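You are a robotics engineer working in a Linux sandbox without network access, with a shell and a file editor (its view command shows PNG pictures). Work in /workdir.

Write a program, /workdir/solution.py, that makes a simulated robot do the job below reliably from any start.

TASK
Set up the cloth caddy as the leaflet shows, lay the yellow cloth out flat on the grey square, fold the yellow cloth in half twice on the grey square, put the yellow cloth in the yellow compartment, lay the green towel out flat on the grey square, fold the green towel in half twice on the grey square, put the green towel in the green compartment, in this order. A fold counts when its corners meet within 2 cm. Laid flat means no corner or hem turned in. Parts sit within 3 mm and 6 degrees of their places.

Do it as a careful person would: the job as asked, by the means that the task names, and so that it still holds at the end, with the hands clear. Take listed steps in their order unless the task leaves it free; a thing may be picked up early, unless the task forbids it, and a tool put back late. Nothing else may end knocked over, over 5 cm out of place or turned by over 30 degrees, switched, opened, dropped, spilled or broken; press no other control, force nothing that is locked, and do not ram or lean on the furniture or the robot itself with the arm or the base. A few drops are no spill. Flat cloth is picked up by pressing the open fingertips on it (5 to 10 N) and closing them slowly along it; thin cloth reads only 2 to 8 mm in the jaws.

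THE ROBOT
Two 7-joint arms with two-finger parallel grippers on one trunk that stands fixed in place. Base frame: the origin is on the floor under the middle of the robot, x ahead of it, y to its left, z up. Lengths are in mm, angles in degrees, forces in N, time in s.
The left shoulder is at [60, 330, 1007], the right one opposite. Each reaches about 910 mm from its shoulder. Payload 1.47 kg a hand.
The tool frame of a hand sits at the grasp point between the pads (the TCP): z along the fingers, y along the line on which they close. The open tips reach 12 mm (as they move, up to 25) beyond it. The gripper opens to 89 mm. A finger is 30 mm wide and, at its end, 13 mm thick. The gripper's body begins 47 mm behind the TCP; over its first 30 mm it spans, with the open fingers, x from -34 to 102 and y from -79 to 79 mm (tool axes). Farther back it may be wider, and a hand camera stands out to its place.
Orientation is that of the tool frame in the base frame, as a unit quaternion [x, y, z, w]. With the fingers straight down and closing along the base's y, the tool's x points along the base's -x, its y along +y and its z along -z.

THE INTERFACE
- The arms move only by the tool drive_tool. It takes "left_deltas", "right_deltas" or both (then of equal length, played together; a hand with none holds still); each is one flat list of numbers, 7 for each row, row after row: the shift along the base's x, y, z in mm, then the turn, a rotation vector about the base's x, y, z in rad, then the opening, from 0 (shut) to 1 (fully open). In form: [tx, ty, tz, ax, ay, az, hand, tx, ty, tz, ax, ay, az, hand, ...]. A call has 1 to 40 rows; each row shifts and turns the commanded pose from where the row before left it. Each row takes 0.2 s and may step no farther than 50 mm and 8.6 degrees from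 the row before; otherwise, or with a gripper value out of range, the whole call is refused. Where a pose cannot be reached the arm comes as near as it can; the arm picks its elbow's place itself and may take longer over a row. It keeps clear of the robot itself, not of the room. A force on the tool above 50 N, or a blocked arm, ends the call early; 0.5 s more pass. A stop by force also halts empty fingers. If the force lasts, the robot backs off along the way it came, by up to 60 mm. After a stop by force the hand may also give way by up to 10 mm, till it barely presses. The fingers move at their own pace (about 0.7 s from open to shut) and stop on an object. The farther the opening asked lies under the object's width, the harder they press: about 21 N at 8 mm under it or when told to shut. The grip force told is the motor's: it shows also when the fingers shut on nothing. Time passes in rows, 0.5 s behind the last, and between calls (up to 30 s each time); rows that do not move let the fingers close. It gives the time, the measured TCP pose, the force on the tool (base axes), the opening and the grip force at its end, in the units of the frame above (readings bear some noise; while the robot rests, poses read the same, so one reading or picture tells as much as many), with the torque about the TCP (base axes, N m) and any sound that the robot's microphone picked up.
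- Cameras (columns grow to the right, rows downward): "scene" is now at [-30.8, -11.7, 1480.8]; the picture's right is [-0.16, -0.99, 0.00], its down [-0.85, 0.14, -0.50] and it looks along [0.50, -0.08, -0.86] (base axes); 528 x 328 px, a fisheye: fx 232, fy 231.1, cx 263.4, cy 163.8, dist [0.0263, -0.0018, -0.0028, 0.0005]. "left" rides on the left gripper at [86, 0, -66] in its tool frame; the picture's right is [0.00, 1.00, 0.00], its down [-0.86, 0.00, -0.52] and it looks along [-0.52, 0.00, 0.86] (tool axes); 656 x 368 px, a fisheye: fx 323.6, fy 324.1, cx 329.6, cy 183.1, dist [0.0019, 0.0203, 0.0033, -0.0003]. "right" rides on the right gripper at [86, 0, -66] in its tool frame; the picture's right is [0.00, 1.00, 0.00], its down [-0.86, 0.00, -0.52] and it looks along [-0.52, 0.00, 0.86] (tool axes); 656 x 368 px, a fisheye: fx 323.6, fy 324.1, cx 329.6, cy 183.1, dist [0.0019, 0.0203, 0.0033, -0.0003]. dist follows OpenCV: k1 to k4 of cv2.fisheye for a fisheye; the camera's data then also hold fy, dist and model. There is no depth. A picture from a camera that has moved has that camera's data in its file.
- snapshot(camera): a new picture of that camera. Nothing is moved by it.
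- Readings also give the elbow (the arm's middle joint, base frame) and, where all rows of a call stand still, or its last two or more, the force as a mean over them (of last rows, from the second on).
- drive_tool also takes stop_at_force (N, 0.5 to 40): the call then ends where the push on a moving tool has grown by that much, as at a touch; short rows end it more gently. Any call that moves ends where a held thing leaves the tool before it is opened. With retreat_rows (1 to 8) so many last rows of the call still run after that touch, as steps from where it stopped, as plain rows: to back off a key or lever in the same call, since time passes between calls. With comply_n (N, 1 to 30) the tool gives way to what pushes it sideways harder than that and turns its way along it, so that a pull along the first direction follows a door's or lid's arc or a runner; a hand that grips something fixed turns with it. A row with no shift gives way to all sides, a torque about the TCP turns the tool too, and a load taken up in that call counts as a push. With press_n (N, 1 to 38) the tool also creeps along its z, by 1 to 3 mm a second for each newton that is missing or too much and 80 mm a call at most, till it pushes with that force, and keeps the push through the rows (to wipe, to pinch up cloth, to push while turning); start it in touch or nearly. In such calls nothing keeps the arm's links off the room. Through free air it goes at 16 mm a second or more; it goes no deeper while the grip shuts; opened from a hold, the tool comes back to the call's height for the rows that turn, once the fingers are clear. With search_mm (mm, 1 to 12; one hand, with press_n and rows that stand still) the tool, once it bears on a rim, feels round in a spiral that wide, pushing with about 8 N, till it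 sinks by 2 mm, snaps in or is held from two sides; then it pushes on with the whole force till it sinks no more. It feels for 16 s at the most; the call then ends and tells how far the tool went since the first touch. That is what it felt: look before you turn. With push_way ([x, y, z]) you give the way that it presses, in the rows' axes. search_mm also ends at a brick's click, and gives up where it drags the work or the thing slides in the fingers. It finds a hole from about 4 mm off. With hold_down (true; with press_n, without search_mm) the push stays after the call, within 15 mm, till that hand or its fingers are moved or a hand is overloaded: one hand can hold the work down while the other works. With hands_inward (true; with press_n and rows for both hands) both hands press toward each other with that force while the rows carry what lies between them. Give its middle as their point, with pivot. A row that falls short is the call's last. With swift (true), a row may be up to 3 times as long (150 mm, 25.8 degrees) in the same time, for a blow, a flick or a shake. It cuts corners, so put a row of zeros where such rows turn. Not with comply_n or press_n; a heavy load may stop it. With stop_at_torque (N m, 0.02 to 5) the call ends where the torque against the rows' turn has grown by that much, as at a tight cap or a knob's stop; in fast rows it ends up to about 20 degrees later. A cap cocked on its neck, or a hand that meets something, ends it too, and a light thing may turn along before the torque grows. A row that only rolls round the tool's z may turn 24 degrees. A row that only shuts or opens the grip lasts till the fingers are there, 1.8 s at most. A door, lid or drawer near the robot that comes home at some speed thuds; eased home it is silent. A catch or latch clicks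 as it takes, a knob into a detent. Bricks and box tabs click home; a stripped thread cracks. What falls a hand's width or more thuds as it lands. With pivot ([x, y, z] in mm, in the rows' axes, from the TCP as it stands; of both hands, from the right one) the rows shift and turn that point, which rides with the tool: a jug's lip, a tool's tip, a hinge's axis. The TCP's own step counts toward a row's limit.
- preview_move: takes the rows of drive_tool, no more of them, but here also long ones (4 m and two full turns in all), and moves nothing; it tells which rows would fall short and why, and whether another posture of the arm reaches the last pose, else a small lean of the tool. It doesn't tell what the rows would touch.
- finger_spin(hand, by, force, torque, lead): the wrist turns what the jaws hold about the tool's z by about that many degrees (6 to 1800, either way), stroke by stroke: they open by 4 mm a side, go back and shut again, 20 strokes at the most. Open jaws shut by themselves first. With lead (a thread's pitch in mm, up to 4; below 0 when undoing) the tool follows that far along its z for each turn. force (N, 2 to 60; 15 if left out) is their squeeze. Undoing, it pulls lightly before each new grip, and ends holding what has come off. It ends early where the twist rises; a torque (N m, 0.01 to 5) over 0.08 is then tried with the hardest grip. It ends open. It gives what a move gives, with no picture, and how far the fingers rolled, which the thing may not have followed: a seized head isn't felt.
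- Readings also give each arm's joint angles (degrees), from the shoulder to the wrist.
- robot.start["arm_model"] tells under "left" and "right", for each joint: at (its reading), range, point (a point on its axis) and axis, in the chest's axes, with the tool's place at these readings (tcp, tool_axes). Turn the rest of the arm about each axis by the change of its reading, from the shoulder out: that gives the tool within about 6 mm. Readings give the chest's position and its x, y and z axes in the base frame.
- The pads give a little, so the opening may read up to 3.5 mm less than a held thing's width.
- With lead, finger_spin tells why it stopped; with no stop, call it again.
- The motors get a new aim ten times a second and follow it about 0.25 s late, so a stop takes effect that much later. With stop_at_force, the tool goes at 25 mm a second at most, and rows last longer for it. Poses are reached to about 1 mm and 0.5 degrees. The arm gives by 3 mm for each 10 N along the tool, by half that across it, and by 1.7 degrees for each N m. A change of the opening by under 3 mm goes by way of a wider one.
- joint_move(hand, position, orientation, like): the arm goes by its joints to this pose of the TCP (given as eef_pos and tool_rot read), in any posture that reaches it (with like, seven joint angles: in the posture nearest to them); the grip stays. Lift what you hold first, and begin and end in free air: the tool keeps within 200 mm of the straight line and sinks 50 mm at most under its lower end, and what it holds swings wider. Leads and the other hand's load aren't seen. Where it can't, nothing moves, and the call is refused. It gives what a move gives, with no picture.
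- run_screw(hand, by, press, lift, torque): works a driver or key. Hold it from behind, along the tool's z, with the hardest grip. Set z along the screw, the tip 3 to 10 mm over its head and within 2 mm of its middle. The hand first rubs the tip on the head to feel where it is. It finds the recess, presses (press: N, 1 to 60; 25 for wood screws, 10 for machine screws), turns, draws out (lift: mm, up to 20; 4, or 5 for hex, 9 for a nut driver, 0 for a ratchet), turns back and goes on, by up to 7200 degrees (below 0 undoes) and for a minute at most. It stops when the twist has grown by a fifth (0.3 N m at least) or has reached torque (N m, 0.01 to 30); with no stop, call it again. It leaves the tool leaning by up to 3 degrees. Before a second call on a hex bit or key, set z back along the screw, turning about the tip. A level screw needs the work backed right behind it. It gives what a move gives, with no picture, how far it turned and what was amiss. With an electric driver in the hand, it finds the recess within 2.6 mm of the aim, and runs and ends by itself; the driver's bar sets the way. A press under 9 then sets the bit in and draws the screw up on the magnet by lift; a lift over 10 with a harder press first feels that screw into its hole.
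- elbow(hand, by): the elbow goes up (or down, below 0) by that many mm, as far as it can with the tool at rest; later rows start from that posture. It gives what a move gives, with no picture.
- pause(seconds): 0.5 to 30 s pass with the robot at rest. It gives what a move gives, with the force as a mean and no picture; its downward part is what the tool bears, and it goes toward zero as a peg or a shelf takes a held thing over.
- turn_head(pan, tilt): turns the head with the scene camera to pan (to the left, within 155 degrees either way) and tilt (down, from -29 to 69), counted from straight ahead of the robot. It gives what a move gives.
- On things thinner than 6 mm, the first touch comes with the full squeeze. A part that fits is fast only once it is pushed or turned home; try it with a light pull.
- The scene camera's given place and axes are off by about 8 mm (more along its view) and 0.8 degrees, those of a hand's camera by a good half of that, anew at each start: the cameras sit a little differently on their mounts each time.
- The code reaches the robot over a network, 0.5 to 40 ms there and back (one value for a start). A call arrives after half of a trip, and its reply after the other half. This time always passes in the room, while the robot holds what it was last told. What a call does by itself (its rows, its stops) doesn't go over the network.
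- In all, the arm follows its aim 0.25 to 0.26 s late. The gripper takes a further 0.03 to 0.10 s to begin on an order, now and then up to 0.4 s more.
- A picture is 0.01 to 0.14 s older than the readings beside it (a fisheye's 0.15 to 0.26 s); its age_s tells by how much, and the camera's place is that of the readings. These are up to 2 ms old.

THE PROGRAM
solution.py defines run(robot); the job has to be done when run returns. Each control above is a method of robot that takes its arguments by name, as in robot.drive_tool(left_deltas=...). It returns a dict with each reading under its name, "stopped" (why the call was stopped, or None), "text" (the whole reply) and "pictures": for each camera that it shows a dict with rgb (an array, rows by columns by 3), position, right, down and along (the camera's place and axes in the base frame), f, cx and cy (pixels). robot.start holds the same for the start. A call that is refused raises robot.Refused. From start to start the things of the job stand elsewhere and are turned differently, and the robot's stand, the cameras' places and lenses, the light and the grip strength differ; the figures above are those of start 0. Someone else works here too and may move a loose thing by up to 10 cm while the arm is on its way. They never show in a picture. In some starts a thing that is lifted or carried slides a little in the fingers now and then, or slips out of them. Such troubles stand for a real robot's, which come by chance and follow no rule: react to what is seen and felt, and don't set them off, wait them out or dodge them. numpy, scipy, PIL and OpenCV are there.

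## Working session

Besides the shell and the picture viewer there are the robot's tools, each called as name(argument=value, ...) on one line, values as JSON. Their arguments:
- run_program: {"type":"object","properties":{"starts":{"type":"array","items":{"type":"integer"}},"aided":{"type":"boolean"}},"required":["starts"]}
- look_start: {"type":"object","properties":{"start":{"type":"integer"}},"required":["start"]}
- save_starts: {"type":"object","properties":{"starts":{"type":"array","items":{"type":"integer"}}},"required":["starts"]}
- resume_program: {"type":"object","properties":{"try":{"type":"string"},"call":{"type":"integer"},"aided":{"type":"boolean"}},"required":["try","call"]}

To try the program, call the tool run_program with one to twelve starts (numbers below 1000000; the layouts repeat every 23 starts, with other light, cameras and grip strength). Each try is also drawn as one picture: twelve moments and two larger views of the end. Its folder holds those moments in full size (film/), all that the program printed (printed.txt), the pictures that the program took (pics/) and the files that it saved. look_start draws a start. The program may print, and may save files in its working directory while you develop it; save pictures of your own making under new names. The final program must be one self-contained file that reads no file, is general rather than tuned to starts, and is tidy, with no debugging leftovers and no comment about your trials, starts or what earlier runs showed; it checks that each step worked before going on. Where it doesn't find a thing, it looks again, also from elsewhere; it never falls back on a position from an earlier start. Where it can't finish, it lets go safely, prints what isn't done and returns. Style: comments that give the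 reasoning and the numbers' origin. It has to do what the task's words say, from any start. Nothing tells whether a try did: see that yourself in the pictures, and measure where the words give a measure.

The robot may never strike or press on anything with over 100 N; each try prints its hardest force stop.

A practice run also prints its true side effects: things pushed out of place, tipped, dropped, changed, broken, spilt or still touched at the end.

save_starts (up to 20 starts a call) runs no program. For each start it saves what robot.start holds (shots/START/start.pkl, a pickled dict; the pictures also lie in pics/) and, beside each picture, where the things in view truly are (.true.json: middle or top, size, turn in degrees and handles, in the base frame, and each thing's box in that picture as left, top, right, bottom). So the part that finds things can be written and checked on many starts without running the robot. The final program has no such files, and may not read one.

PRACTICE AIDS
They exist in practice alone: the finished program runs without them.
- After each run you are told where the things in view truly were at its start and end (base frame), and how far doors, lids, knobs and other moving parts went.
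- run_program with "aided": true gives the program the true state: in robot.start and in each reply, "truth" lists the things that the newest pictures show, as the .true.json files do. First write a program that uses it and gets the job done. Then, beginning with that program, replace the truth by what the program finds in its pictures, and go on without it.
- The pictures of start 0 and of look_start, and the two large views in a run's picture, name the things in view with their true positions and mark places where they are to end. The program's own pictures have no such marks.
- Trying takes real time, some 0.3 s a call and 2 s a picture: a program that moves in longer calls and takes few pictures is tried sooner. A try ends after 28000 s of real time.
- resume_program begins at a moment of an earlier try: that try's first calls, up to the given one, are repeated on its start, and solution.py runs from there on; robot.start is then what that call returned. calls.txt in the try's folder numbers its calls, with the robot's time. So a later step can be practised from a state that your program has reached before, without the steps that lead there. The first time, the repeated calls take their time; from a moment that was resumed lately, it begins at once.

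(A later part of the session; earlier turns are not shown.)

```bash
cd /workdir; cat src/p1_motion.py src/p2_vision.py
```

```text
"""Sets up the cloth caddy, then flattens, folds twice and stows the yellow cloth and the green towel.

Lengths are in mm, angles in degrees, forces in N. Places are in the base frame, except that heights
are counted from the table top. "Near" and "far" are along x, as the robot sees them.
"""
from dataclasses import dataclass
from itertools import permutations

import cv2
import numpy as np
from scipy import ndimage as ndi
from scipy.optimize import least_squares
from scipy.spatial.transform import Rotation as Rot
import pickle  #D
LOG = open('log.txt', 'a')  #D
def log(*a): print(*[np.round(x, 1).tolist() if isinstance(x, np.ndarray) else round(float(x), 2) if isinstance(x, (float, np.floating)) else x for x in a], file=LOG, flush=True)  #D

L, R = 'left', 'right'
BOTH = (L, R)
SIDE = {L: 1, R: -1}
OTHER = {L: R, R: L}

# From the robot's description.
SHOULDER = {L: (60, 330), R: (60, -330)}
FULL_OPENING = 89
TIP = 24.4                  # the shut fingertips reach this far beyond the TCP, pressed lightly
CAMERA = (86, 0, -66)       # the hand camera's place in the tool frame
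CAMERA_LEAN = 29            # with the tool leaning so, the camera looks about straight down
# From its joint axes: the wrist lies this far behind the TCP, and at table height it can be
# this far from the shoulder with a little to spare.
WRIST, WRIST_REACH = 290, 706
DESK_HEIGHT = 740           # a standard desk; only the first guess, the survey feels the real height


class Failed(Exception):
    """A step could not be done, even after trying again."""


# ---------------------------------------------------------------- geometry

def vec(*numbers):
    return np.array(numbers, float)


UP = vec(0, 0, 1)


def norm(v):
    return np.linalg.norm(v, axis=-1)


def unit(v):
    return v / (norm(v) + 1e-12)


def at(p, z):
    """The point above p at height z."""
    return vec(p[0], p[1], z)


def heading(angle):
    return vec(np.cos(np.radians(angle)), np.sin(np.radians(angle)))


def bearing(v):
    return float(np.degrees(np.arctan2(v[1], v[0])))


def wrap(angle, period=360):
    return (angle + period / 2) % period - period / 2


def cross(a, b):
    return a[..., 0] * b[..., 1] - a[..., 1] * b[..., 0]


def azimuth(hand, p):
    return bearing(p[:2] - SHOULDER[hand])


def radius(hand, p):
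    return float(norm(p[:2] - SHOULDER[hand]))


def attitude(yaw, lean=0.0, way=0.0):
    """A hand's attitude as three numbers that can be added and interpolated.

    The fingers point down and close across the bearing yaw, toward which the camera looks; then
    they are swung out by lean toward the bearing way. The yaw is never wrapped, since the wrist's
    stop must not be crossed: it lies where the camera looks straight away from the shoulder.
    """
    return np.r_[yaw, lean * heading(way)]


def easy_yaw(hand, p, yaw, period=360):
    """The equal of yaw that keeps the wrist nearest the middle of its range at p."""
    middle = 180 + azimuth(hand, p)
    return middle + wrap(yaw - middle, period)


def rotation(a):
    return (Rot.from_rotvec(np.radians([a[2], -a[1], 0])) * Rot.from_euler('z', a[0], degrees=True)
            * Rot.from_quat([0, 1, 0, 0]))


def attitude_of(rot, near_yaw):
    fingers = rot.apply(UP)
    a = attitude(0, np.degrees(np.arccos(np.clip(-fingers[2], -1, 1))), bearing(fingers))
    a[0] = near_yaw + wrap(-bearing((rotation(a).inv() * rot).apply([1, 0, 0])) - near_yaw)
    return a


def tips_at(p, a):
    """The pose (TCP, attitude) that puts the end of the fingers at p."""
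    return p - TIP * rotation(a).apply(UP), a


def camera_over(p, height, yaw=180, more_lean=0):
    """The pose (TCP, attitude) from which the hand camera looks down on p."""
    a = attitude(yaw, CAMERA_LEAN + more_lean, yaw + 180)
    return at(p, height) - rotation(a).apply(CAMERA), a


def swung(pose, pivot, axis, angle):
    """The pose (TCP, attitude) turned by angle about an axis through pivot."""
    turn = Rot.from_rotvec(np.radians(angle) * axis)
    return pivot + turn.apply(pose[0] - pivot), attitude_of(turn * rotation(pose[1]), pose[1][0])


def lean_to_reach(hand, p, way):
    """The least lean toward way that brings the wrist within reach for fingers at p."""
    for lean in range(0, 33, 2):
        if radius(hand, p[:2] - WRIST * np.sin(np.radians(lean)) * heading(way)) < WRIST_REACH:
            return lean
    return 90


# A waiting hand hangs in front of its shoulder, clear of the table and of the other arm.
PARK = {L: (vec(430, 400, 260), attitude(190)), R: (vec(430, -400, 260), attitude(170))}


# ---------------------------------------------------------------- motion

class Arms:
    """Turns waypoints into rows for drive_tool and keeps each hand's aim: p, a and jaw (in mm)."""

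    def __init__(self, robot):
        self.robot, self.last = robot, robot.start
        self.level = DESK_HEIGHT
        self.mount = {camera: np.zeros(6) for camera in (L, R, 'scene')}
        self.p, self.a, self.jaw = {}, {}, {}
        self.calls = self.shots = 0  #D
        for hand in BOTH:
            # The last joint tells how far the wrist is wound up.
            wound = SIDE[hand] * self.last[hand + '_joint angles'][6]
            self.a[hand] = attitude(180 + azimuth(hand, self.place(hand)) + wound)
            self.jaw[hand] = FULL_OPENING
            self.sync(hand)

    def place(self, hand):
        return np.array(self.last[hand + '_eef_pos']) - self.level * UP

    def turned(self, hand):
        return Rot.from_quat(self.last[hand + '_tool_rot'])

    def opening(self, hand):
        return self.last[hand + '_opening']

    def holds(self, hand):
        """Empty jaws read 0; the thinnest thing here, one layer of cloth, reads 2."""
        return self.jaw[hand] == 0 and self.opening(hand) > 0.8

    def sync(self, hand):
        self.p[hand] = self.place(hand)
        self.a[hand] = attitude_of(self.turned(hand), self.a[hand][0])

    def view(self, camera):
        reply = self.robot.snapshot(camera=camera)
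        self.calls += 1; self.shots += 1; self.truth = {t['name']: t for t in reply.get('truth', [])}  #D
        pickle.dump(dict(pic=reply['pictures'][camera], level=self.level, mount=self.mount[camera], truth=self.truth, last={k: v for k, v in self.last.items() if k not in ('pictures', 'truth')}), open(f'snap_{self.shots:03d}_{camera}.pkl', 'wb'))  #D
        return View(reply['pictures'][camera], self.level, self.mount[camera])

    def rows(self, rows, **options):
        """Plays {hand: rows}. True if they ran to their end and the hands arrived."""
        for first in range(0, len(next(iter(rows.values()))), 40):
            deltas = {hand + '_deltas': np.ravel(rows[hand][first:first + 40]).astype(float).tolist() for hand in rows}
            self.last = self.robot.drive_tool(**deltas, **options)
            self.calls += 1  #D
            if 'sound' in self.last['text'].lower() or 'heard' in self.last['text'].lower(): log('   SOUND', [l for l in self.last['text'].split('\n') if 'sound' in l.lower() or 'heard' in l.lower()])  #D
            if self.last['stopped']:
                if 'as much as was asked' not in self.last['stopped']: log('   STOP', self.calls, self.last['stopped'])  #D
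                break
        arrived = not self.last['stopped']
        for hand in rows:
            off = np.degrees((self.turned(hand) * rotation(self.a[hand]).inv()).magnitude())
            short = norm(self.place(hand) - self.p[hand]) > 12 or off > 3
            if not getattr(self, 'quiet', 0) and short and not self.last['stopped'] and 'press_n' not in options: log('   SHORT', self.calls, hand, self.p[hand], self.a[hand], self.place(hand), off, self.last[hand + '_joint angles'])  #D
            if short or self.last['stopped'] or 'press_n' in options:
                self.sync(hand)
            arrived &= not short
        return arrived

    def path(self, waypoints, step=48, turn=8.3, wait=0, **options):
        """Goes through waypoints {hand: (p, a, jaw)}; what is None or left out stays as it is.

        step and turn are the most for one row, just under drive_tool's limits; wait adds still rows.
        """
        hands = [hand for hand in BOTH if any(hand in w for w in waypoints)]
        rows = {hand: [] for hand in hands}
        for w in waypoints:
            goal = {}
            for hand in hands:
                given = (*w.get(hand, ()), None, None, None)
                now = (self.p[hand], self.a[hand], self.jaw[hand])
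                goal[hand] = [old if new is None else new for old, new in zip(now, given)]
            n = max(1, *(int(np.ceil(norm(goal[hand][0] - self.p[hand]) / step - 1e-6)) for hand in hands))
            while True:
                turns = {}
                for hand in hands:
                    stages = [rotation(a) for a in np.linspace(self.a[hand], goal[hand][1], n + 1)]
                    turns[hand] = [(b * a.inv()).as_rotvec() for a, b in zip(stages, stages[1:])]
                most = np.degrees(norm(np.array(list(turns.values()))).max())
                if most <= turn:
                    break
                n = max(n + 1, int(n * most / turn))
            for hand in hands:
                p, a, jaw = goal[hand]
                rows[hand] += [[*(p - self.p[hand]) / n, *t, jaw / FULL_OPENING] for t in turns[hand]]
                self.p[hand], self.a[hand], self.jaw[hand] = p, a, jaw
        for hand in hands:
            rows[hand] += [[0] * 6 + [self.jaw[hand] / FULL_OPENING]] * wait
        return self.rows(rows, **options)

    def move(self, hand, p=None, a=None, jaw=None, **options):
        return self.path([{hand: (p, a, jaw)}], **options)

    def rise(self, hands, by, **options):
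        return self.path([{hand: (self.p[hand] + by * UP,) for hand in hands}], **options)

    def lift_off(self, hands, by, force):
        """Rises from a push. The outstretched arm gives by up to 0.9 mm a newton, so its aim is read anew."""
        self.quiet = 1  #D
        self.rise(hands, by + 0.9 * force, wait=1)
        self.quiet = 0  #D
        for hand in hands:
            self.sync(hand)

    def grip(self, hands, jaw):
        self.path([{hand: (None, None, jaw) for hand in hands}])

    def settle(self, hand, p, a, jaw=None):
        """Goes to a pose and takes out what the arm missed it by, down to its steps of about 1 mm."""
        arrived = self.move(hand, p, a, jaw, wait=2)
        for _ in range(3):
            if not arrived or norm(self.place(hand) - p) < 1:
                break
            self.sync(hand)
            arrived = self.move(hand, p, a, wait=1)
        return arrived

    def press(self, hand, force, rows=4, **options):
        still = [0] * 6 + [self.jaw[hand] / FULL_OPENING]
        self.rows({hand: [still] * rows}, press_n=force, push_way=[0, 0, -1], **options)

    def feel(self, hand, p, a, force):
        """Presses the shut fingertips on what should be at p and returns the height found."""
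        self.path([{hand: (*tips_at(p + 50 * UP, a), 0)}, {hand: tips_at(p + 20 * UP, a)}], wait=1)
        self.move(hand, *tips_at(p - 7 * UP, a), step=2.5, stop_at_force=3)
        if self.last['stopped']:
            self.press(hand, force)
        height = (self.place(hand) + TIP * self.turned(hand).apply(UP))[2]
        log('   feel', p, height, self.last[hand + '_ft_force'])  #D
        self.lift_off([hand], 30, force)
        return height

    def look(self, hand, p, height, yaw=180, more_lean=0):
        """A hand's picture of p from above; the still rows outlast the picture's lag of 0.26 s."""
        jaw = 0 if self.holds(hand) else FULL_OPENING
        self.path([{hand: (*camera_over(p, height, yaw, more_lean), jaw), OTHER[hand]: PARK[OTHER[hand]]}], wait=3)
        return self.view(hand)

    def untwist(self, hand):
        """Long turns can leave the elbow swung aside, where the arm soon runs out of reach."""
        joints = self.last[hand + '_joint angles']
        if abs(joints[2]) > 50 or abs(joints[4]) > 75:
            plain = [azimuth(hand, self.p[hand]), 10, 0, 100, 0, 60, 0]
            try:
                self.last = self.robot.joint_move(hand=hand, position=(self.p[hand] + self.level * UP).tolist(),
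                                                  orientation=rotation(self.a[hand]).as_quat().tolist(), like=plain)
            except self.robot.Refused:
                log('   untwist refused', hand, joints)  #D
                return
            self.calls += 1; log('   untwist', hand, joints, self.last[hand + '_joint angles'])  #D
            self.sync(hand)


# ---------------------------------------------------------------- pictures

class View:
    """A picture with its fisheye camera; mount corrects the camera's place (mm) and axes (degrees)."""

    def __init__(self, picture, level, mount):
        self.picture, self.rgb = picture, np.asarray(picture['rgb'])
        axes = Rot.from_matrix(np.array([picture['right'], picture['down'], picture['along']], float).T)
        self.eye = np.array(picture['position']) - level * UP + axes.apply(mount[:3])
        self.axes = (axes * Rot.from_rotvec(np.radians(mount[3:]))).as_matrix()
        self.focal, self.centre = vec(picture['f'], picture['fy']), vec(picture['cx'], picture['cy'])

    def bend(self, angle):
        return angle * np.polyval([*self.picture['dist'][::-1], 1], angle * angle)

    def project(self, points):
        q = (points - self.eye) @ self.axes
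        r = norm(q[..., :2]) + 1e-9
        angle = np.minimum(np.arctan2(r, q[..., 2]), 1.7)   # the lens model holds only in front
        return q[..., :2] * (self.bend(angle) / r)[..., None] * self.focal + self.centre

    def ray(self, pixels):
        d = (pixels - self.centre) / self.focal
        angle = r = norm(d) + 1e-9
        for _ in range(6):
            angle = angle - (self.bend(angle) - r)
        return np.concatenate([d * (np.sin(angle) / r)[..., None], np.cos(angle)[..., None]], -1) @ self.axes.T

    def onto(self, pixels, z):
        """Where the pixels' rays meet the height z, as x and y."""
        d = self.ray(pixels)
        return (self.eye + d * ((z - self.eye[2]) / d[..., 2])[..., None])[..., :2]

    def shows(self, pixels):
        return np.all((pixels > 4) & (pixels < np.array(self.rgb.shape[1::-1]) - 5), -1)

    def sample(self, image, xy, z):
        pixels = self.project(np.dstack([xy, np.full(xy.shape[:2], z)])).astype(np.float32)
        return cv2.remap(image, pixels[..., 0], pixels[..., 1], cv2.INTER_LINEAR)

    def plan(self, image, grid, z):
        """The image as seen straight from above, true to scale for things at height z."""
        return self.sample(image, grid.points, z)

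    def whiteness(self):
        """Brightness, less twice the colour: high for the square, the caddy and the divider."""
        rgb = self.rgb.astype(np.float32)
        return np.maximum(2 * rgb.min(-1) - rgb.max(-1), 0)

    def chroma(self, colour):
        """Mixes in proportion across an edge, so it places edges well; but it varies with the light."""
        r, g, b = np.moveaxis(self.rgb.astype(np.float32), -1, 0)
        return (r + g) / 2 - b if colour == 'yellow' else g - (r + b) / 2

    def colourness(self, colour):
        """About 1 on the colour and 0 off it, in light or shade: ratios, scaled by the cloths' own."""
        r, g, b = np.moveaxis(cv2.GaussianBlur(self.rgb, (0, 0), 0.7).astype(np.float32), -1, 0)
        if colour == 'yellow':
            return np.where((g > 0.62 * r) & (r > 0.95 * g), (np.minimum(r, 1.2 * g) - b) / (r + 12), 0) / 0.8
        return (g - np.maximum(r, 0.9 * b)) / (g + 10) / 0.42

    def edge(self, image, starts, z, way, reach):
        """The pixels where the image falls most steeply along way, within reach of each start."""
        t = np.arange(-reach, reach + 0.1, 0.25)
        profiles = self.sample(image, starts[:, None] + t[:, None] * way, z)
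        fall = -ndi.gaussian_filter1d(profiles, 3, axis=1, order=1, mode='nearest')
        k, each = np.clip(fall.argmax(1), 1, len(t) - 2), np.arange(len(starts))
        before, peak, after = fall[each, k - 1], fall[each, k], fall[each, k + 1]
        shift = t[k] + 0.125 * (before - after) / np.minimum(before - 2 * peak + after, -1e-6)
        pixels = self.project(np.c_[starts + shift[:, None] * way, np.full(len(starts), z)])
        peak *= self.shows(pixels) & (np.abs(shift) < reach - 1)
        return pixels[peak > 0.55 * max(np.percentile(peak, 90), 2 * np.median(np.abs(fall)))]


class Grid:
    """The places of a plan's pixels: up is +x, left is +y."""

    def __init__(self, centre, half, mm=1.0):
        self.centre, self.mm = centre[:2], mm
        self.half = np.round(np.broadcast_to(half, 2) / mm).astype(int)
        rows, columns = np.indices(2 * self.half + 1)
        self.points = self.xy(np.dstack([columns, rows]))

    def xy(self, pixels):
        return self.centre - (pixels[..., ::-1] - self.half) * self.mm

    def blobs(self, mask, least, most=np.inf):
        """The mask's connected parts with an area (mm2) in that range, each as a mask."""
        labels, _ = ndi.label(mask)
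        areas = np.bincount(labels.ravel()) * self.mm ** 2
        return [labels == k for k in range(1, len(areas)) if least < areas[k] < most]

    def middle(self, mask):
        return self.points[mask].mean(0)


def oblong(points):
    """The smallest rectangle round the points: its middle, length, width and bearing."""
    middle, (a, b), angle = cv2.minAreaRect(points.astype(np.float32))
    return vec(*middle), max(a, b), min(a, b), angle + 90 * (b > a)


# ---------------------------------------------------------------- the square, and the cameras' mounts

SQUARE = 175    # half the grey square's side, as measured in the pictures


def spot_square(view, near, reach):
    """The middle of the square: the place that is bright just inside all four sides, dark outside."""
    grid = Grid(near, np.add(reach, SQUARE + 30), 2.5)
    plan = np.log(view.plan(view.whiteness(), grid, 0) + 10)
    slack = view.eye[2] / 40    # an uncalibrated camera's errors grow with its distance
    inner, outer, band = (int(mm / grid.mm) for mm in (SQUARE - slack, SQUARE + slack, 1.6 * SQUARE))
    contrasts = []
    for axis in (0, 1):
        bands = ndi.uniform_filter1d(ndi.uniform_filter1d(plan, 4, axis), band, 1 - axis)
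        contrasts += [np.roll(bands, way * inner, axis) - np.roll(bands, way * outer, axis) for way in (1, -1)]
    score = np.min(contrasts, 0) + np.mean(contrasts, 0)
    score[np.any(np.abs(grid.points - near) > reach, -1)] = 0
    return grid.points.reshape(-1, 2)[score.argmax()] if score.max() > 0.6 else None


def fit_mounts(pictures, centre, level):
    """Finds the hand cameras' mounting errors, such that all pictures show one and the same square.

    The unknowns: the square's x, y, turn and half side, then six for each camera.
    """
    def view(x, hand, picture):
        return View(picture, level, x[4:10] if hand == L else x[10:])

    def misses(x):
        out = [(view(x, hand, picture).onto(pixels, 0) - x[:2]) @ heading(x[2] + side) - x[3]
               for hand, picture, side, pixels in seen]
        # A weak pull toward no error, at about three times the errors that the description gives.
        return np.r_[np.concatenate(out), x[4:] / np.tile([12, 12, 12, 1.5, 1.5, 1.5], 2)]

    x = np.r_[centre, 0, SQUARE, np.zeros(12)]
    for reach in (22, 6, 3):
        seen = []
        for hand, picture in pictures:
            v = view(x, hand, picture)
            for side in (0, 90, 180, 270):
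                out, along = heading(x[2] + side), heading(x[2] + side + 90)
                starts = x[:2] + out * x[3] + np.linspace(-160, 160, 33)[:, None] * along
                seen.append((hand, picture, side, v.edge(v.whiteness(), starts, 0, out, reach)))
        fit = least_squares(misses, x, loss='cauchy', f_scale=reach / 6, x_scale='jac')
        x = fit.x
    log('mounts', np.round(x, 2).tolist(), np.median(np.abs(fit.fun)), len(fit.fun))  #D
    return x, np.median(np.abs(fit.fun))


def scene_views(arms):
    """Pictures of the whole table with the hands out of the way, the head turned anew for each."""
    arms.path([PARK], wait=2)
    yield arms.view('scene')
    for pan in (0, -25, 25):
        arms.robot.turn_head(pan=pan, tilt=55)
        arms.robot.pause(seconds=0.5)
        yield arms.view('scene')


def survey(arms):
    """Finds the square and the table's height, and calibrates the hand cameras on the square."""
    for scene in scene_views(arms):
        square = spot_square(scene, vec(600, 0), (250, 450))
        if square is not None:
            square = spot_square(arms.look(L, square, 440), square, 50)
        if square is None:
            continue
        arms.path([PARK])
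        arms.level += arms.feel(R, at(square - (60, 60), 0), attitude(200), 4)
        log('level', arms.level)  #D
        for hand in BOTH:
            arms.sync(hand)
        # High and low, slanted and turned both ways: so each error shows differently.
        poses = ((-140, 115, 140, 0, 0), (-40, 60, 330, 65, -22), (110, 140, 230, 0, -22), (0, 0, 440, 0, 0), (-60, 90, 330, -80, -10))
        pictures = [(hand, arms.look(hand, square + (x, SIDE[hand] * y), z, 180 + SIDE[hand] * turn, lean).picture)
                    for hand in (R, L) for x, y, z, turn, lean in poses[hand == L:]]
        x, miss = fit_mounts(pictures, square, arms.level)
        if miss < 0.8:
            arms.mount.update({L: x[4:10], R: x[10:]})
            return x[:2]
    raise Failed('the grey square was not found')
```

```bash
cd /workdir; cat src/p3_caddy.py; ls runs; cat dev/lg.sh dev/mk.sh dev/xs.py
```

```text
# ---------------------------------------------------------------- the caddy and its parts

# Sizes measured in calibrated pictures. The caddy's own x runs from its yellow to its green end.
END = {'yellow': -1, 'green': 1}
FLOOR, WALL = 4, 45
INNER = 89                                  # from a compartment's middle to its walls
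PATCH_AT, PATCH_HALF = 93.3, (79, 78)       # the compartments' coloured floors
SOCKET_AT, SOCKET_TOP = (70, -107), 32      # the sockets are on the outside of one long wall
DIVIDER_LONG, DIVIDER_HIGH = 178, 50
REST_FLOOR = 5                              # the divider stands this high in its slotted rest
HEAD_RADIUS, HEAD_LONG, STEM_RADIUS, PEG_LONG = 11, 26, 5, 42


class Caddy:
    def __init__(self, centre, turn):
        self.centre, self.turn = centre, turn

    def point(self, x, y):
        return self.centre + x * heading(self.turn) + y * heading(self.turn + 90)

    def compartment(self, colour):
        return self.point(END[colour] * PATCH_AT, 0)

    def socket(self, colour):
        return self.point(END[colour] * SOCKET_AT[0], SOCKET_AT[1])

    def covers(self, xy, margin=0):
        """Whether xy lies within the outer walls, which measure 376 by 188."""
        d = xy - self.centre
        return (np.abs(d @ heading(self.turn)) < 188 + margin) & (np.abs(d @ heading(self.turn + 90)) < 94 + margin)


def spot_caddy(view, near, reach):
    """A yellow and a green patch side by side, at the distance of the caddy's floors."""
    grid = Grid(near, reach, 2.5)
    found = [[grid.middle(blob) for blob in grid.blobs(view.plan(view.colourness(colour), grid, FLOOR) > 0.5, 9000, 36000)]
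             for colour in END]
    pairs = [(abs(norm(green - yellow) - 2 * PATCH_AT), yellow, green) for yellow in found[0] for green in found[1]]
    for off, yellow, green in sorted(pairs, key=lambda pair: pair[0]):
        # Between the floors runs a light strip; between two heaps of cloth there is dark table.
        strip = view.sample(view.whiteness(), np.linspace(yellow, green, 60)[None], FLOOR)
        if off < 30 and strip.max() > 0.45 * np.percentile(view.whiteness(), 90):
            return Caddy((yellow + green) / 2, bearing(green - yellow))
    return None


def fit_caddy(view, caddy):
    """Places the caddy by the eight edges of its coloured floors."""
    x = np.r_[caddy.centre, caddy.turn]
    for reach in (14, 4):
        edges = []
        for colour in END:
            for side in (0, 90, 180, 270):
                out, half = heading(x[2] + side), PATCH_HALF[side // 90 % 2]
                starts = Caddy(x[:2], x[2]).compartment(colour) + out * half
                starts = starts + np.linspace(-68, 68, 18)[:, None] * heading(x[2] + side + 90)
                edges.append((colour, side, half, view.onto(view.edge(view.chroma(colour), starts, FLOOR, out, reach), FLOOR)))
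        # The fourth unknown, a scale, takes up what the camera's height is off by.
        fit = least_squares(lambda x: np.concatenate([
            (x[:2] + (points - x[:2]) * x[3] - Caddy(x[:2], x[2]).compartment(colour)) @ heading(x[2] + side) - half
            for colour, side, half, points in edges]), np.r_[x, 1], loss='cauchy', f_scale=reach / 8)
        x = fit.x[:3]
    log('caddy', np.round(fit.x, 3).tolist(), np.median(np.abs(fit.fun)), len(fit.fun))  #D
    return Caddy(x[:2], x[2]) if len(fit.fun) > 40 and np.median(np.abs(fit.fun)) < 1 else None


def find_caddy(arms, known=None):
    """Measures the caddy from above its middle, where its walls hide none of its floor."""
    def guesses():
        yield known
        for scene in scene_views(arms):
            yield spot_caddy(scene, vec(620, 0), (330, 800))

    for caddy in guesses():
        for _ in range(3 if caddy else 0):
            view = arms.look(R, caddy.centre, 300, easy_yaw(R, caddy.centre, caddy.turn + 270))
            caddy = spot_caddy(view, caddy.centre, 330)
            caddy = caddy and fit_caddy(view, caddy)
            if caddy is None:
                break
            if norm(caddy.centre - view.eye[:2]) < 30:
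                return caddy
    raise Failed('the caddy was not found')


def search_views(arms, caddy):
    """Pictures of the table round the caddy, first of the side on which its parts are laid out."""
    for x, y, yaw in ((0, -230, 90), (80, -230, 180), (-110, -230, 180), (0, -60, 90), (-40, -400, 120), (0, 200, 200)):
        p = caddy.centre + (x, y)
        yield arms.look(R, p, 340, easy_yaw(R, p, yaw))


def spot_divider(view, caddy):
    """The middle and bearing of the divider's top edge, and the width of what shows of it."""
    top = REST_FLOOR + DIVIDER_HIGH
    grid = Grid(view.eye, (view.eye[2] - top) * 0.9, 0.5)
    white = view.plan(view.whiteness(), grid, top)
    table = np.percentile(white[white > 0], 25)
    # An edge lies halfway between the table and the brightest spot near it.
    mask = (white > 1.8 * table) & (white > (table + ndi.maximum_filter(white, 13)) / 2)
    for blob in grid.blobs(mask, 400, 9000):
        middle, length, width, angle = oblong(grid.points[blob])
        if abs(length - DIVIDER_LONG) < 12 and width < 45 and not caddy.covers(middle, 15):
            log('divider', middle, length, width, angle)  #D
            return middle, angle, width
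    return None


def find_divider(arms, caddy):
    """Looks from where only the top edge shows, in the attitude in which the hand will grip."""
    for view in search_views(arms, caddy):
        found = spot_divider(view, caddy)
        for _ in range(4):
            if found is None:
                break
            middle, yaw = found[0], easy_yaw(R, found[0], found[1], 180)
            found = spot_divider(arms.look(R, middle, 250, yaw), caddy)
            if found and found[2] < 7 and norm(found[0] - middle) < 6:
                return found[0], easy_yaw(R, found[0], found[1], 180)
    raise Failed('the divider was not found standing in its rest')


def divider_seated(arms, caddy):
    """Pushes the divider home near both ends and checks the height of its top there."""
    heights = [arms.feel(R, at(caddy.point(0, y), FLOOR + DIVIDER_HIGH), attitude(180 + caddy.turn), 10) for y in (50, -50)]
    return np.abs(np.subtract(heights, FLOOR + DIVIDER_HIGH)).max() < 3


def holding_divider(p, bottom, yaw):
    """The hand's pose on the divider. The ends of the fingers go 26 below its top, 8 above the rest."""
    return tips_at(at(p, bottom + DIVIDER_HIGH - 26), attitude(yaw, CAMERA_LEAN, yaw + 180))


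def insert_divider(arms, caddy):
    """Slips the held divider into its slots, one end first. True if it went down to the floor.

    It has 1 mm of play at each end, no more than the arm's steps. So one lower corner dips into its
    slot well clear of the wall and then slides up to the wall; that leaves all the play to the other.
    """
    yaw = easy_yaw(R, caddy.centre, caddy.turn + 270)
    axis = at(heading(caddy.turn), 0)

    def pose(x, y, z, tilt, turn=0):
        corner = at(caddy.point(x, y - DIVIDER_LONG / 2), z)
        return swung(swung(holding_divider(caddy.point(x, y), z, yaw), corner, axis, tilt), corner, UP, turn)

    for x in (0, 1.5, -1.5, 3, -3):
        if not arms.settle(R, *pose(x, 4, WALL + 14, 7)):
            return False
        entered = arms.move(R, *pose(x, 4, WALL - 7, 7), step=1.5, stop_at_force=3)
        log('  dip', x, entered, arms.place(R) - pose(x, 4, WALL, 7)[0], arms.last['right_ft_force'], arms.last['right_wrist_torque'])  #D
        if entered:
            break
    else:
        return False
    for turn in (0, 0.6, -0.6, 1.2, -1.2):
        arms.move(R, *pose(x, -2, WALL - 7, 7, turn), step=2)
        entered = arms.path([{R: pose(x, -2, WALL - 7, 0, turn)}, {R: pose(x, -2, WALL - 14, 0, turn)}], step=1.5, stop_at_force=3)
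        log('  level', turn, entered, arms.place(R) - pose(x, -2, WALL, 0)[0], arms.a[R], arms.last['right_ft_force'], arms.last['right_wrist_torque'])  #D
        if entered:
            arms.move(R, *pose(x, -1, FLOOR - 2, 0, turn), step=3, stop_at_force=6)
            log('  down', arms.place(R) - pose(x, -1, FLOOR, 0)[0], arms.last['right_ft_force'], arms.last['right_wrist_torque'])  #D
            return True
    return False


def set_divider(arms, caddy):
    for _ in range(3):
        middle, yaw = find_divider(arms, caddy)
        # The fingers keep the lean of the look, so the camera's errors are the same as over the caddy.
        arms.settle(R, *holding_divider(middle, REST_FLOOR + 40, yaw), 30)
        if arms.move(R, *holding_divider(middle, REST_FLOOR, yaw), stop_at_force=5):
            arms.grip([R], 0)
        log('  grip', arms.opening(R), arms.last['right_ft_force'], arms.last['right_wrist_torque'], arms.place(R) - arms.p[R])  #D
        arms.path([{R: (arms.p[R] + 16 * UP,)}], step=6)
        arms.rise([R], 85)
        if not arms.holds(R):
            continue
        for _ in range(3):
            caddy = find_caddy(arms, caddy)
            if insert_divider(arms, caddy) or not arms.holds(R):
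                break
            arms.rise([R], 60)
        arms.grip([R], 24)
        arms.rise([R], 60)
        caddy = find_caddy(arms, caddy)
        if divider_seated(arms, caddy):
            return caddy
    raise Failed('the divider is not in its slots')


def peg_outlines(view, colour):
    """The outlines (pixels) of all patches of that colour that are about as large as a peg."""
    chroma = view.chroma(colour)
    labels, _ = ndi.label(view.colourness(colour) > 0.5)
    for k, box in enumerate(ndi.find_objects(labels), 1):
        corner = np.array([box[1].start, box[0].start]) - 4
        end = np.array([box[1].stop, box[0].stop]) + 4
        if corner.min() < 0 or end[0] > labels.shape[1] or end[1] > labels.shape[0] or not 16 < (end - corner).max() < 170:
            continue
        # Enlarged four times and cut halfway up each edge, for a fraction of a pixel.
        part = np.s_[corner[1]:end[1], corner[0]:end[0]]
        near = ndi.binary_dilation(labels[part] == k, iterations=2)
        large = cv2.resize(chroma[part] * near, None, fx=4, fy=4, interpolation=cv2.INTER_CUBIC)
        mask = (large > ndi.maximum_filter(large, 17) / 2) & (large > large.max() / 5)
        line = max(cv2.findContours(mask.astype(np.uint8), cv2.RETR_EXTERNAL, cv2.CHAIN_APPROX_NONE)[0], key=len)
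        yield (line[::max(1, len(line) // 50), 0] + 0.5) / 4 - 0.5 + corner


def fit_peg(view, pixels, pose, start):
    """Fits pose(x) = (middle of the head's top, axis toward the stem) so that the outline's rays graze the peg."""
    rays = view.ray(pixels)

    def misses(x):
        top, axis = pose(x)
        depths = (rays @ (top + PEG_LONG / 2 * axis - view.eye))[:, None] + np.arange(-26, 26.1, 0.5)
        q = view.eye + depths[..., None] * rays[:, None] - top
        along = q @ axis
        across = norm(q - along[..., None] * axis)
        gaps = []
        for thick, long in ((HEAD_RADIUS, HEAD_LONG), (STEM_RADIUS, PEG_LONG)):
            u, w = across - thick, np.maximum(-along, along - long)
            gaps.append(np.minimum(np.maximum(u, w), 0) + np.hypot(np.maximum(u, 0), np.maximum(w, 0)))
        return np.min(gaps, (0, 2))

    fit = least_squares(misses, start, loss='soft_l1', f_scale=0.5, diff_step=None, max_nfev=25)
    return (np.abs(fit.fun).mean(), *pose(fit.x))


def spot_peg(view, colour, caddy):
    """The peg as (top, axis), standing or lying, whichever explains an outline best."""
    fits = []
    for pixels in peg_outlines(view, colour):
        p = view.onto(pixels.mean(0), 20)
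        area = cv2.contourArea(view.onto(pixels, 20).astype(np.float32))
        if not 200 < area < 1700 or norm(p - view.eye[:2]) > 1.1 * view.eye[2]:
            continue
        tops = [PEG_LONG] + [SOCKET_TOP + HEAD_LONG] * bool(norm(p - caddy.socket(colour)) < 35)
        fits += [fit_peg(view, pixels, lambda x: (at(x, z), -UP), view.onto(pixels.mean(0), z - 13)) for z in tops]
        z = HEAD_RADIUS + FLOOR * caddy.covers(p)
        p, _, _, angle = oblong(view.onto(pixels, z))
        fits += [fit_peg(view, pixels, lambda x: (at(x, z), at(heading(x[2]), 0)), np.r_[p - 20 * heading(way), way])
                 for way in angle + np.arange(0, 360, 90)]
    if not fits:
        return None
    miss, top, axis = min(fits, key=lambda fit: fit[0])
    log('peg', colour, miss, top, axis, np.round([f[0] for f in fits], 2).tolist())  #D
    return (top, axis) if miss < 1.2 else None


def upright(axis):
    return axis[2] < -0.5


def find_peg(arms, colour, caddy, known=None):
    """Looks at the peg from close above until a picture confirms the one before."""
    def guesses():
        yield known
        for view in search_views(arms, caddy):
            yield spot_peg(view, colour, caddy)

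    for peg in guesses():
        for _ in range(3 if peg else 0):
            middle = peg[0] + HEAD_LONG / 2 * peg[1]
            peg = spot_peg(arms.look(R, middle, 210, easy_yaw(R, middle, 180 + azimuth(R, middle))), colour, caddy)
            if peg is None:
                break
            if norm(peg[0][:2] + HEAD_LONG / 2 * peg[1][:2] - middle[:2]) < 15:
                return peg
    raise Failed(f'the {colour} peg was not found')


def grip_peg(arms, p, a):
    """Comes down with the ends of the fingers to p, grips and lifts. True if the head is in the jaws."""
    arms.path([{R: (*tips_at(at(p, 90), a), 38)}])
    arms.settle(R, *tips_at(p + 32 * UP, a))
    if arms.move(R, *tips_at(p, a), stop_at_force=4):
        arms.grip([R], 0)
    log('  grip', arms.opening(R), arms.last['right_ft_force'], arms.place(R) - arms.p[R])  #D
    if not abs(arms.opening(R) - 2 * HEAD_RADIUS) < 5:
        arms.grip([R], 38)
    arms.rise([R], 85, step=30, wait=1)
    return arms.holds(R)


def set_down(arms, p, a):
    """Lowers the held peg till it touches, with the ends of the fingers at about p, and lets go."""
    if arms.path([{R: tips_at(at(p, p[2] + 70), a)}]) and arms.settle(R, *tips_at(p + 12 * UP, a)):
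        arms.move(R, *tips_at(p - 2 * UP, a), step=1, stop_at_force=2.5)
    log('  set down', arms.place(R) - tips_at(p, a)[0], arms.opening(R), arms.last['right_ft_force'])  #D
    arms.grip([R], 40)
    arms.rise([R], 70, step=25)


def free_ground(square):
    """A place on the square, which is still empty, where the right hand can lean either way."""
    return square - (110, 100)


def lay_peg_on_square(arms, top, axis, square):
    """Takes a lying peg to free ground, stem pointing away, where the hand has room to lean far over."""
    p = top + 17 * axis     # between the head's middle and the peg's, to stay clear of things at either end
    yaw = easy_yaw(R, p, bearing(axis), 180)
    a = attitude(yaw, lean_to_reach(R, p, yaw + 180), yaw + 180)
    low = 2 + 15 * np.sin(np.radians(norm(a[1:])))     # a finger's lower corner, 15 from its middle, stays 2 high
    if not grip_peg(arms, at(p, top[2] - HEAD_RADIUS + low), a):
        return None
    # Of the two ways round, one would wind the wrist to its stop; a peg turned 50 degrees off serves too.
    goal = square
    way = min((azimuth(R, goal) + off for off in (0, 50, -50)),
              key=lambda way: max(abs(wrap(yaw + way - bearing(axis) - 180 - azimuth(R, goal))), 131))
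    yaw = easy_yaw(R, goal, yaw + way - bearing(axis))
    set_down(arms, at(goal, low), attitude(yaw, norm(a[1:]), yaw + 180))
    return at(goal - 17 * heading(way), HEAD_RADIUS), at(heading(way), 0)


def stand_peg_up(arms, top, axis, square):
    """The quarter turn is split: 58 degrees at the grip, and 32 after it, when the camera is the low side."""
    yaw = easy_yaw(R, top, bearing(axis) + 180)
    if not grip_peg(arms, at(top + 14 * axis, 15), attitude(yaw, 58, yaw + 180)):
        return None
    goal = free_ground(square)
    yaw = 180 + azimuth(R, goal)
    set_down(arms, at(goal - 4 * heading(yaw), PEG_LONG - 14), attitude(yaw, 32, yaw))
    return at(goal, PEG_LONG), -UP


def insert_peg(arms, caddy, colour, holding):
    """Lowers the held peg's stem into its socket. True if it went in."""
    # The fingers close along the wall, and lean toward it if they lean at all.
    socket = caddy.socket(colour)
    yaw = easy_yaw(R, socket, caddy.turn + 270)

    def stem_at(depth):
        return tips_at(*holding(at(socket, SOCKET_TOP - depth + PEG_LONG), yaw))

    def depth():
        return stem_at(0)[0][2] - arms.place(R)[2]

    above = arms.move(R, *stem_at(-45), wait=1) and arms.move(R, *stem_at(-12), stop_at_force=4)
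    if not (above and arms.settle(R, *stem_at(-12)) and arms.holds(R)):
        return False
    # The hole has 0.5 of play and no chamfer, so mostly the stem meets the rim and has to feel for it.
    arms.move(R, *stem_at(11), step=1.5, stop_at_force=3)
    touched = depth()
    log('  plumb', arms.place(R) - stem_at(0)[0], arms.last['right_ft_force'])  #D
    if touched < 7:
        arms.press(R, 6, search_mm=4)
        log('  searched', arms.place(R) - stem_at(0)[0], arms.last['right_ft_force'], arms.opening(R))  #D
        return depth() > touched + 7
    arms.move(R, *stem_at(PEG_LONG - HEAD_LONG), step=1.5, stop_at_force=4)
    return True


def carry_peg_to_socket(arms, top, caddy, colour, square):
    """Returns the caddy as last measured and where the peg should now be, if that is known."""
    lean = lean_to_reach(R, top, azimuth(R, top))

    def holding(top, yaw):
        # Nearly the whole head lies between the pads, or it would swivel there. They sit 5 off its
        # middle, which keeps their edges off the caddy's wall.
        return top - 21 * UP + 5 * at(heading(yaw), 0), attitude(yaw, lean, yaw + 180)

    if not grip_peg(arms, *holding(top, 180 + azimuth(R, top))):
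        return caddy, None
    for _ in range(2):
        inserted = insert_peg(arms, caddy, colour, holding)
        if inserted:
            arms.grip([R], 34)
        arms.rise([R], 70, step=20)
        caddy = find_caddy(arms, caddy)     # it is light, and a touch may have shifted it
        if inserted or not arms.holds(R):
            return caddy, (at(caddy.socket(colour), SOCKET_TOP + HEAD_LONG), -UP)
    # The peg may have turned in the fingers: put down, it can be gripped afresh.
    top = at(free_ground(square), PEG_LONG)
    set_down(arms, *holding(top, 180 + azimuth(R, top)))
    return caddy, (top, -UP)


def set_peg(arms, colour, caddy, square):
    peg = None
    for _ in range(10):
        top, axis = find_peg(arms, colour, caddy, peg)
        if upright(axis):
            seat = at(caddy.socket(colour), SOCKET_TOP + HEAD_LONG)
            if norm(top[:2] - seat[:2]) < 5:
                top[2] = arms.feel(R, seat, attitude(180 + caddy.turn), 10)
                if abs(top[2] - seat[2]) < 2.5:
                    return caddy
            caddy, peg = carry_peg_to_socket(arms, top, caddy, colour, square)
        elif np.abs(top[:2] - square).max() < SQUARE - 60 and abs(wrap(bearing(axis) - azimuth(R, top))) < 70:
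            peg = stand_peg_up(arms, top, axis, square)
        else:
            peg = lay_peg_on_square(arms, top, axis, square)
    raise Failed(f'the {colour} peg is not in its socket')
003_start0
004_start0
005_start0
005_start1
005_start3
005_start4
006_start0
006_start1
006_start2
006_start3
006_start4
006_start5
006_start6
006_start7
007_start0
007_start1
007_start15
007_start2
007_start22
007_start5
007_start6
007_start7
008_start0
008_start1
008_start2
008_start3
008_start4
008_start5
008_start6
008_start7
009_start0
009_start1
009_start2
009_start3
009_start4
009_start5
009_start6
009_start7
010_start0
010_start1
010_start2
010_start3
010_start4
010_start5
010_start6
010_start7
011_start5
012_start0
012_start1
012_start10
012_start11
012_start2
012_start3
012_start4
012_start5
012_start6
012_start7
012_start8
012_start9
013_start0
014_start0
014_start1
014_start10
014_start11
014_start2
014_start3
014_start4
014_start5
014_start6
014_start7
014_start8
014_start9
015_start0
015_start1
015_start10
015_start11
015_start2
015_start3
015_start4
015_start5
015_start6
015_start7
015_start8
015_start9
016_start0
016_start1
016_start10
016_start11
016_start2
016_start3
016_start4
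016_start5
016_start6
016_start7
016_start8
016_start9
017_start23
017_start24
017_start25
017_start28
017_start29
017_start30
017_start31
017_start32
017_start36
017_start38
017_start40
017_start43
018_start0
019_start23
019_start24
019_start25
019_start31
019_start40
019_start43
020_start43
020_start48
020_start51
020_start52
020_start53
020_start61
021_start0
021_start1
022_start0
022_start1
022_start10
022_start11
022_start2
022_start3
022_start4
022_start5
022_start6
022_start7
022_start8
022_start9
023_start0
023_start1
023_start10
023_start11
023_start2
023_start3
023_start4
023_start5
023_start6
023_start7
023_start8
023_start9
024_start0
024_start1
024_start10
024_start11
024_start2
024_start3
024_start4
024_start5
024_start6
024_start7
024_start8
024_start9
025_start0
025_start1
025_start10
025_start11
025_start2
025_start3
025_start4
025_start5
025_start6
025_start7
025_start8
025_start9
026_start0
026_start1
026_start10
026_start11
026_start2
026_start3
026_start4
026_start5
026_start6
026_start7
026_start8
026_start9
027_start0
027_start1
027_start10
027_start11
027_start2
027_start3
027_start4
027_start5
027_start6
027_start7
027_start8
027_start9
028_start12
028_start13
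028_start14
028_start16
028_start17
028_start18
028_start19
028_start21
028_start43
028_start51
028_start52
028_start53
999_start0
999_start10
999_start11
999_start2
999_start3
999_start4
999_start5
999_start6
999_start7
999_start8
#!/bin/bash
# lg.sh run starts... : cloth part of the logs, compact
r=$1; shift
for k in "$@"; do echo "== $k: $(awk '/VARIANT/{p=1} p{print}' /workdir/runs/${r}_start$k/log.txt | grep -v -e untwist -e ^caddy -e '  pinch' -e stretched -e '  low' -e bears -e '  hang' -e '^\[' -e feel -e '  over' | sed -E 's/look ([0-9]+[_a-z0-9]*) t [0-9.]+ cover ([0-9.]+).*/\1:\2/; s/STEP (yellow|green) ([0-9]) (True|False|None) ([0-9]+).*/<\2\3@\4>/; s/scoop ([0-9]+) open [0-9.]+/sc/; s/unmoved/u/; s/FLAT.*/FLAT/; s/(SHORT [0-9]+ [a-z]+).*/\1/; s/; the commanded.*//' | tr '\n' ' ' | sed 's/  */ /g')"; done
#!/bin/bash
cat "$@" > /workdir/solution.py
python3 -m pyflakes /workdir/solution.py 2>/dev/null || python3 -c "import ast;ast.parse(open('/workdir/solution.py').read())"

XS = [[442, 135], [531, 92], [383, 81], [457, 69], [453, 92], [440, 141], [384, 72], [438, 149], [380, 92], [481, 114], [388, 48], [453, 90], [384, 72], [454, 88], [440, 142], [434, 160], [423, 187], [363, 146], [444, 127], [456, 78], [438, 146], [452, 95], [457, 68]]
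```

```bash
cd /workdir; cat > dev/tr.py <<'EOF'
import sys,glob,pickle,re,numpy as np
d=sys.argv[1]; name=sys.argv[2]
prev=None
for f in sorted(glob.glob(f'/workdir/runs/{d}/snap_*.pkl')):
    s=pickle.load(open(f,'rb'))
    t=s['truth'].get(name)
    if t:
        cur=(tuple(np.round(t.get('centre',t.get('middle',[0,0,0])),0)),round(t.get('yaw',0) or 0))
        if cur!=prev: print(f[-22:],s['last']['time'],cur)
        prev=cur
EOF
python3 dev/tr.py 028_start19 'cloth caddy'; python3 dev/tr.py 028_start19 'green peg'; dev/lg.sh 028 19; ls runs/028_start19 | head -30; ls runs/028_start19/film
```

```text
t19/snap_001_scene.pkl 5.6 ((np.float64(620.0), np.float64(-363.0), np.float64(762.0)), -90)
t19/snap_003_right.pkl 21.6 ((np.float64(616.0), np.float64(-369.0), np.float64(762.0)), -87)
t19/snap_063_right.pkl 665.9 ((np.float64(599.0), np.float64(-399.0), np.float64(762.0)), -80)
== 19: VARIANT 54 028:0.35 031_d:0.2 034_t:0.34 036_t:0.37 040_x:0.38 044_s:0.41 046_t:0.31 049_s:0.59 052_x:0.71 055_x:0.65 058_x:0.68 061_s:0.97 FLAT u 0 <1True@662> 063fold1:0.49 neat 2 [-2.7, -4.1] 0.98 0 u 8 sc 6.4 <2True@688> 068fold2:0.25 neat 4 [-1.0, -1.9] 0.96 5 u 118 <4False@706> 073fold2:0.25 neat 4 [-1.2, -1.8] 0.96 17 u 116 <4False@719> 076fold2:0.25 neat 4 [-1.1, -1.9] 0.96 8 u 155 <4False@737> 079fold2:0.25 neat 4 [-1.2, -2.0] 0.96 5 u 146 <4False@750> 082fold2:0.25 neat 4 [-1.2, -1.9] 0.96 19 u 143 <4False@767> 085fold2:0.25 neat 4 [-1.2, -1.9] 0.96 14 u 137 <4False@780> 088fold2:0.25 neat 4 [-0.9, -2.0] 0.96 5 u 164 <4False@797> 091fold2:0.25 neat 4 [-1.1, -1.9] 0.96 20 u 144 <4False@811> 094fold2:0.25 neat 4 [-1.1, -2.0] 0.96 7 u 156 <4False@828> 097fold2:0.25 neat 4 [-1.2, -2.0] 0.96 15 u 134 <4False@841> 100fold2:0.25 neat 4 [-1.1, -2.0] 0.96 9 u 147 <4False@859> 103fold2:0.25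 neat 4 [-0.9, -2.0] 0.96 17 u 198 <4False@873> 106fold2:0.25 neat 4 [-1.1, -1.9] 0.96 8 FAILED the yellow cloth could not be folded and put away END 884.9 
calls.txt
film
film.png
log.txt
peek064scoop.png
peek065over.png
peek066open.png
peek068corner.png
pics
printed.txt
snap_001_scene.pkl
snap_002_left.pkl
snap_003_right.pkl
snap_004_right.pkl
snap_005_right.pkl
snap_006_right.pkl
snap_007_right.pkl
snap_008_left.pkl
snap_009_left.pkl
snap_010_left.pkl
snap_011_left.pkl
snap_012_scene.pkl
snap_013_right.pkl
snap_014_right.pkl
snap_015_right.pkl
snap_016_right.pkl
snap_017_right.pkl
snap_018_right.pkl
snap_019_right.pkl
snap_020_right.pkl
00_0s.png
01_30s.png
02_82s.png
03_120s.png
04_167s.png
05_224s.png
06_283s.png
07_394s.png
08_547s.png
09_683s.png
10_799s.png
11_885s.png
```

```bash
cd /workdir; head -60 runs/028_start17/log.txt; cat dev/m5.py dev/t12.py | head -80
```

```text
   feel [547.5, -15.0, 0.0] 0.0 [-2.4, -1.0, 3.2]
level 740.0
mounts [604.49, 45.09, -0.06, 175.02, 1.04, -4.4, -0.08, -1.01, 0.19, 0.32, -1.07, -1.92, -11.26, 0.48, 0.29, -0.18] 0.22 786
caddy [619.337, -250.114, -0.066, 1.005] 0.13 144
divider [769.3, -444.7] 182.26 18.7 156.58
divider [774.6, -439.5] 177.13 5.25 156.54
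divider [774.9, -438.8] 177.33 4.39 156.51
  grip 4.1 [-0.9, 0.0, 0.3] [-0.02, 0.02, 0.0] [-0.5, 0.2, -0.3]
caddy [619.525, -249.974, -0.046, 1.005] 0.13 137
  dip 0 True [-0.7, -0.3, -6.5] [0.5, -0.6, -0.5] [-0.02, 0.0, 0.02]
  level 0 False [-0.5, -0.5, -7.1] [270.2, 0.5, 29.4] [1.7, -0.2, 0.2] [-0.04, -0.02, -0.05]
  level 0.6 False [-0.9, 1.1, -4.5] [270.8, -0.5, 29.2] [0.0, -0.3, 0.9] [0.1, -0.01, 0.03]
  level -0.6 False [0.7, 0.6, -6.3] [269.4, -0.0, 29.0] [0.2, 1.3, 0.8] [0.03, 0.02, 0.04]
  level 1.2 False [-1.5, 0.1, -5.2] [271.0, -0.3, 29.4] [0.3, 0.8, 1.7] [0.18, -0.02, 0.01]
  level -1.2 False [0.9, -2.9, -0.4] [269.0, 0.7, 33.5] [0.0, 2.4, 0.4] [0.05, -0.01, 0.0]
caddy [619.176, -249.973, -0.074, 1.005] 0.1 140
  dip 0 False [-0.5, 0.5, -3.6] [0.7, 0.0, -0.4] [-0.01, -0.08, 0.1]
  dip 1.5 True [0.2, 0.1, -7.4] [0.2, 0.7, -0.5] [-0.03, 0.0, -0.01]
  level 0 False [-0.1, -3.7, 0.6] [269.6, -0.1, 35.0] [0.3, 1.2, 0.4] [0.06, 0.05, -0.02]
  level 0.6 False [-0.9, -2.6, -1.6] [270.3, -0.2, 32.7] [-0.4, 3.0, 0.4] [0.06, 0.05, -0.01]
  level -0.6 False [0.3, -2.8, -2.9] [269.6, 0.4, 31.6] [0.0, 2.3, 0.7] [0.04, 0.04, -0.03]
  level 1.2 False [-1.4, -1.7, -4.9] [271.1, -0.4, 29.1] [-0.5, 0.6, 1.0] [0.21, 0.04, -0.03]
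  level -1.2 False [1.5, -0.6, -4.2] [268.7, 0.5, 28.8] [0.1, 0.0, 1.4] [0.17, 0.0, 0.01]
caddy [619.681, -251.681, 0.124, 1.006] 0.08 137
  dip 0 True [-0.4, 0.6, -7.7] [2.7, -0.6, -0.2] [-0.08, -0.15, 0.17]
  level 0 False [-0.4, -2.8, -1.2] [270.0, 0.2, 33.5] [2.8, 1.0, 0.3] [-0.02, -0.13, 0.15]
  level 0.6 False [-1.7, -1.4, -2.9] [271.0, -0.4, 31.8] [1.0, 2.7, 1.0] [-0.01, -0.01, 0.05]
  level -0.6 False [0.6, 0.1, -6.0] [269.4, 0.1, 29.2] [0.8, 3.3, -0.6] [0.09, -0.05, 0.1]
  level 1.2 False [-1.5, -1.6, -3.3] [271.3, -0.8, 31.1] [0.2, 2.7, 1.2] [0.01, 0.02, -0.04]
  level -1.2 False [2.2, -0.6, -4.6] [268.7, 0.6, 29.1] [0.1, 1.1, 1.4] [0.2, -0.01, -0.02]
caddy [619.127, -252.415, 0.034, 1.006] 0.1 112
   feel [619.1, -202.4, 54.0] 45.2 [0.3, 0.0, -0.6]
   feel [619.2, -302.4, 54.0] 47.5 [-0.6, 0.3, 0.2]
FAILED the divider was not found standing in its rest
END 213.2
[('divider', [587.0, -238.0, 768.0], 84, 118.0), ('yellow marker peg', [654.0, -471.0, 761.0], 0, -24.0), ('green marker peg', [445.0, -446.0, 761.0], 0, -18.0), ('cloth caddy', [620.0, -266.0, 762.0], 0, -90.0)]
import sys,cv2,glob,numpy as np,re
# m5.py size run:start:from-to ... : peeks and tops by number, one row each
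S=int(sys.argv[1]); rows=[]
for a in sys.argv[2:]:
    run,k,r=a.split(':'); lo,hi=map(int,r.split('-')); ims=[]
    fs=glob.glob(f'/workdir/runs/{run}_start{k}/top*.png')+glob.glob(f'/workdir/runs/{run}_start{k}/peek*.png')
    num=lambda f:int(re.findall(r'(\d\d\d)',f.split('/')[-1])[0])+(0.5 if 'peek' in f.split('/')[-1] else 0)
    for f in sorted(fs,key=num):
        nm=f.split('/')[-1][:-4]
        if not lo<=num(f)<hi+1 or 'scene' in nm: continue
        im=cv2.imread(f)
        if nm.startswith('top'):
            c=im.shape[0]//2; h=135 if 'fold2' in nm else 200; im=im[c-h:c+h,c-h:c+h]
        elif 'stowed' in nm: im=im[30:338,174:482]
        else: im=im[20:330,175:485]
        im=cv2.resize(im,(S,S),interpolation=cv2.INTER_AREA); cv2.putText(im,k+':'+nm,(4,14),0,0.5,(0,0,255),1); ims.append(im)
    rows+=ims
n=int(1950//S)
while len(rows)%n: rows.append(rows[0]*0)
cv2.imwrite('/workdir/dev/m.png',np.vstack([np.hstack(rows[i:i+n]) for i in range(0,len(rows),n)]))
import sys,glob,pickle,cv2,re,numpy as np,os
sys.path.insert(0,'/workdir'); os.chdir('/tmp')
from solution import *
# t12.py colour pattern run:starts ... : packs in plan, contrast raised, 10 mm ticks
col=sys.argv[1]; pat=sys.argv[2]; ims=[]
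for a in sys.argv[3:]:
    run,ks=a.split(':')
    for k in ks.split(','):
        d0=f'/workdir/runs/{run}_start{k}'
        for f1 in sorted(glob.glob(d0+f'/top*{pat}.png')):
            n=int(re.findall(r'top(\d+)',f1)[0])
            s=pickle.load(open(glob.glob(f'{d0}/snap_{n:03d}_*')[0],'rb')); v=View(s['pic'],s['level'],s['mount'])
            for c in (['yellow','green'] if col=='both' else [col]):
                z=THICK[c]*3; g=Grid(v.eye[:2]+(25,0),130,2); m=v.plan(v.colourness(c),g,z)>0.5
                b=g.blobs(m,9000)
                if not b: continue
                g=Grid(g.middle(b[0]),100,0.625); im=v.plan(v.rgb,g,z).astype(np.float32); m=v.plan(v.colourness(c),g,z)>0.5
                grey=im[...,1]; med=np.median(grey[m]); e=np.clip(150+(grey/med-1)*420,0,255)
                out=np.where(m[...,None],e[...,None]*(vec(0.35,0.95,1) if c=='yellow' else vec(0.6,1,0.5)),235).astype(np.uint8)
                for t in range(0,321,32): out[t:t+1,:6]=0; out[:6,t:t+1]=0
                cv2.putText(out,f'{run}:{k}:{n}',(10,312),0,0.55,(0,0,255),1); ims.append(out)
while len(ims)%6: ims.append(ims[0]*0)
cv2.imwrite('/workdir/dev/t.png',np.vstack([np.hstack(ims[i:i+6]) for i in range(0,len(ims),6)]))
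```

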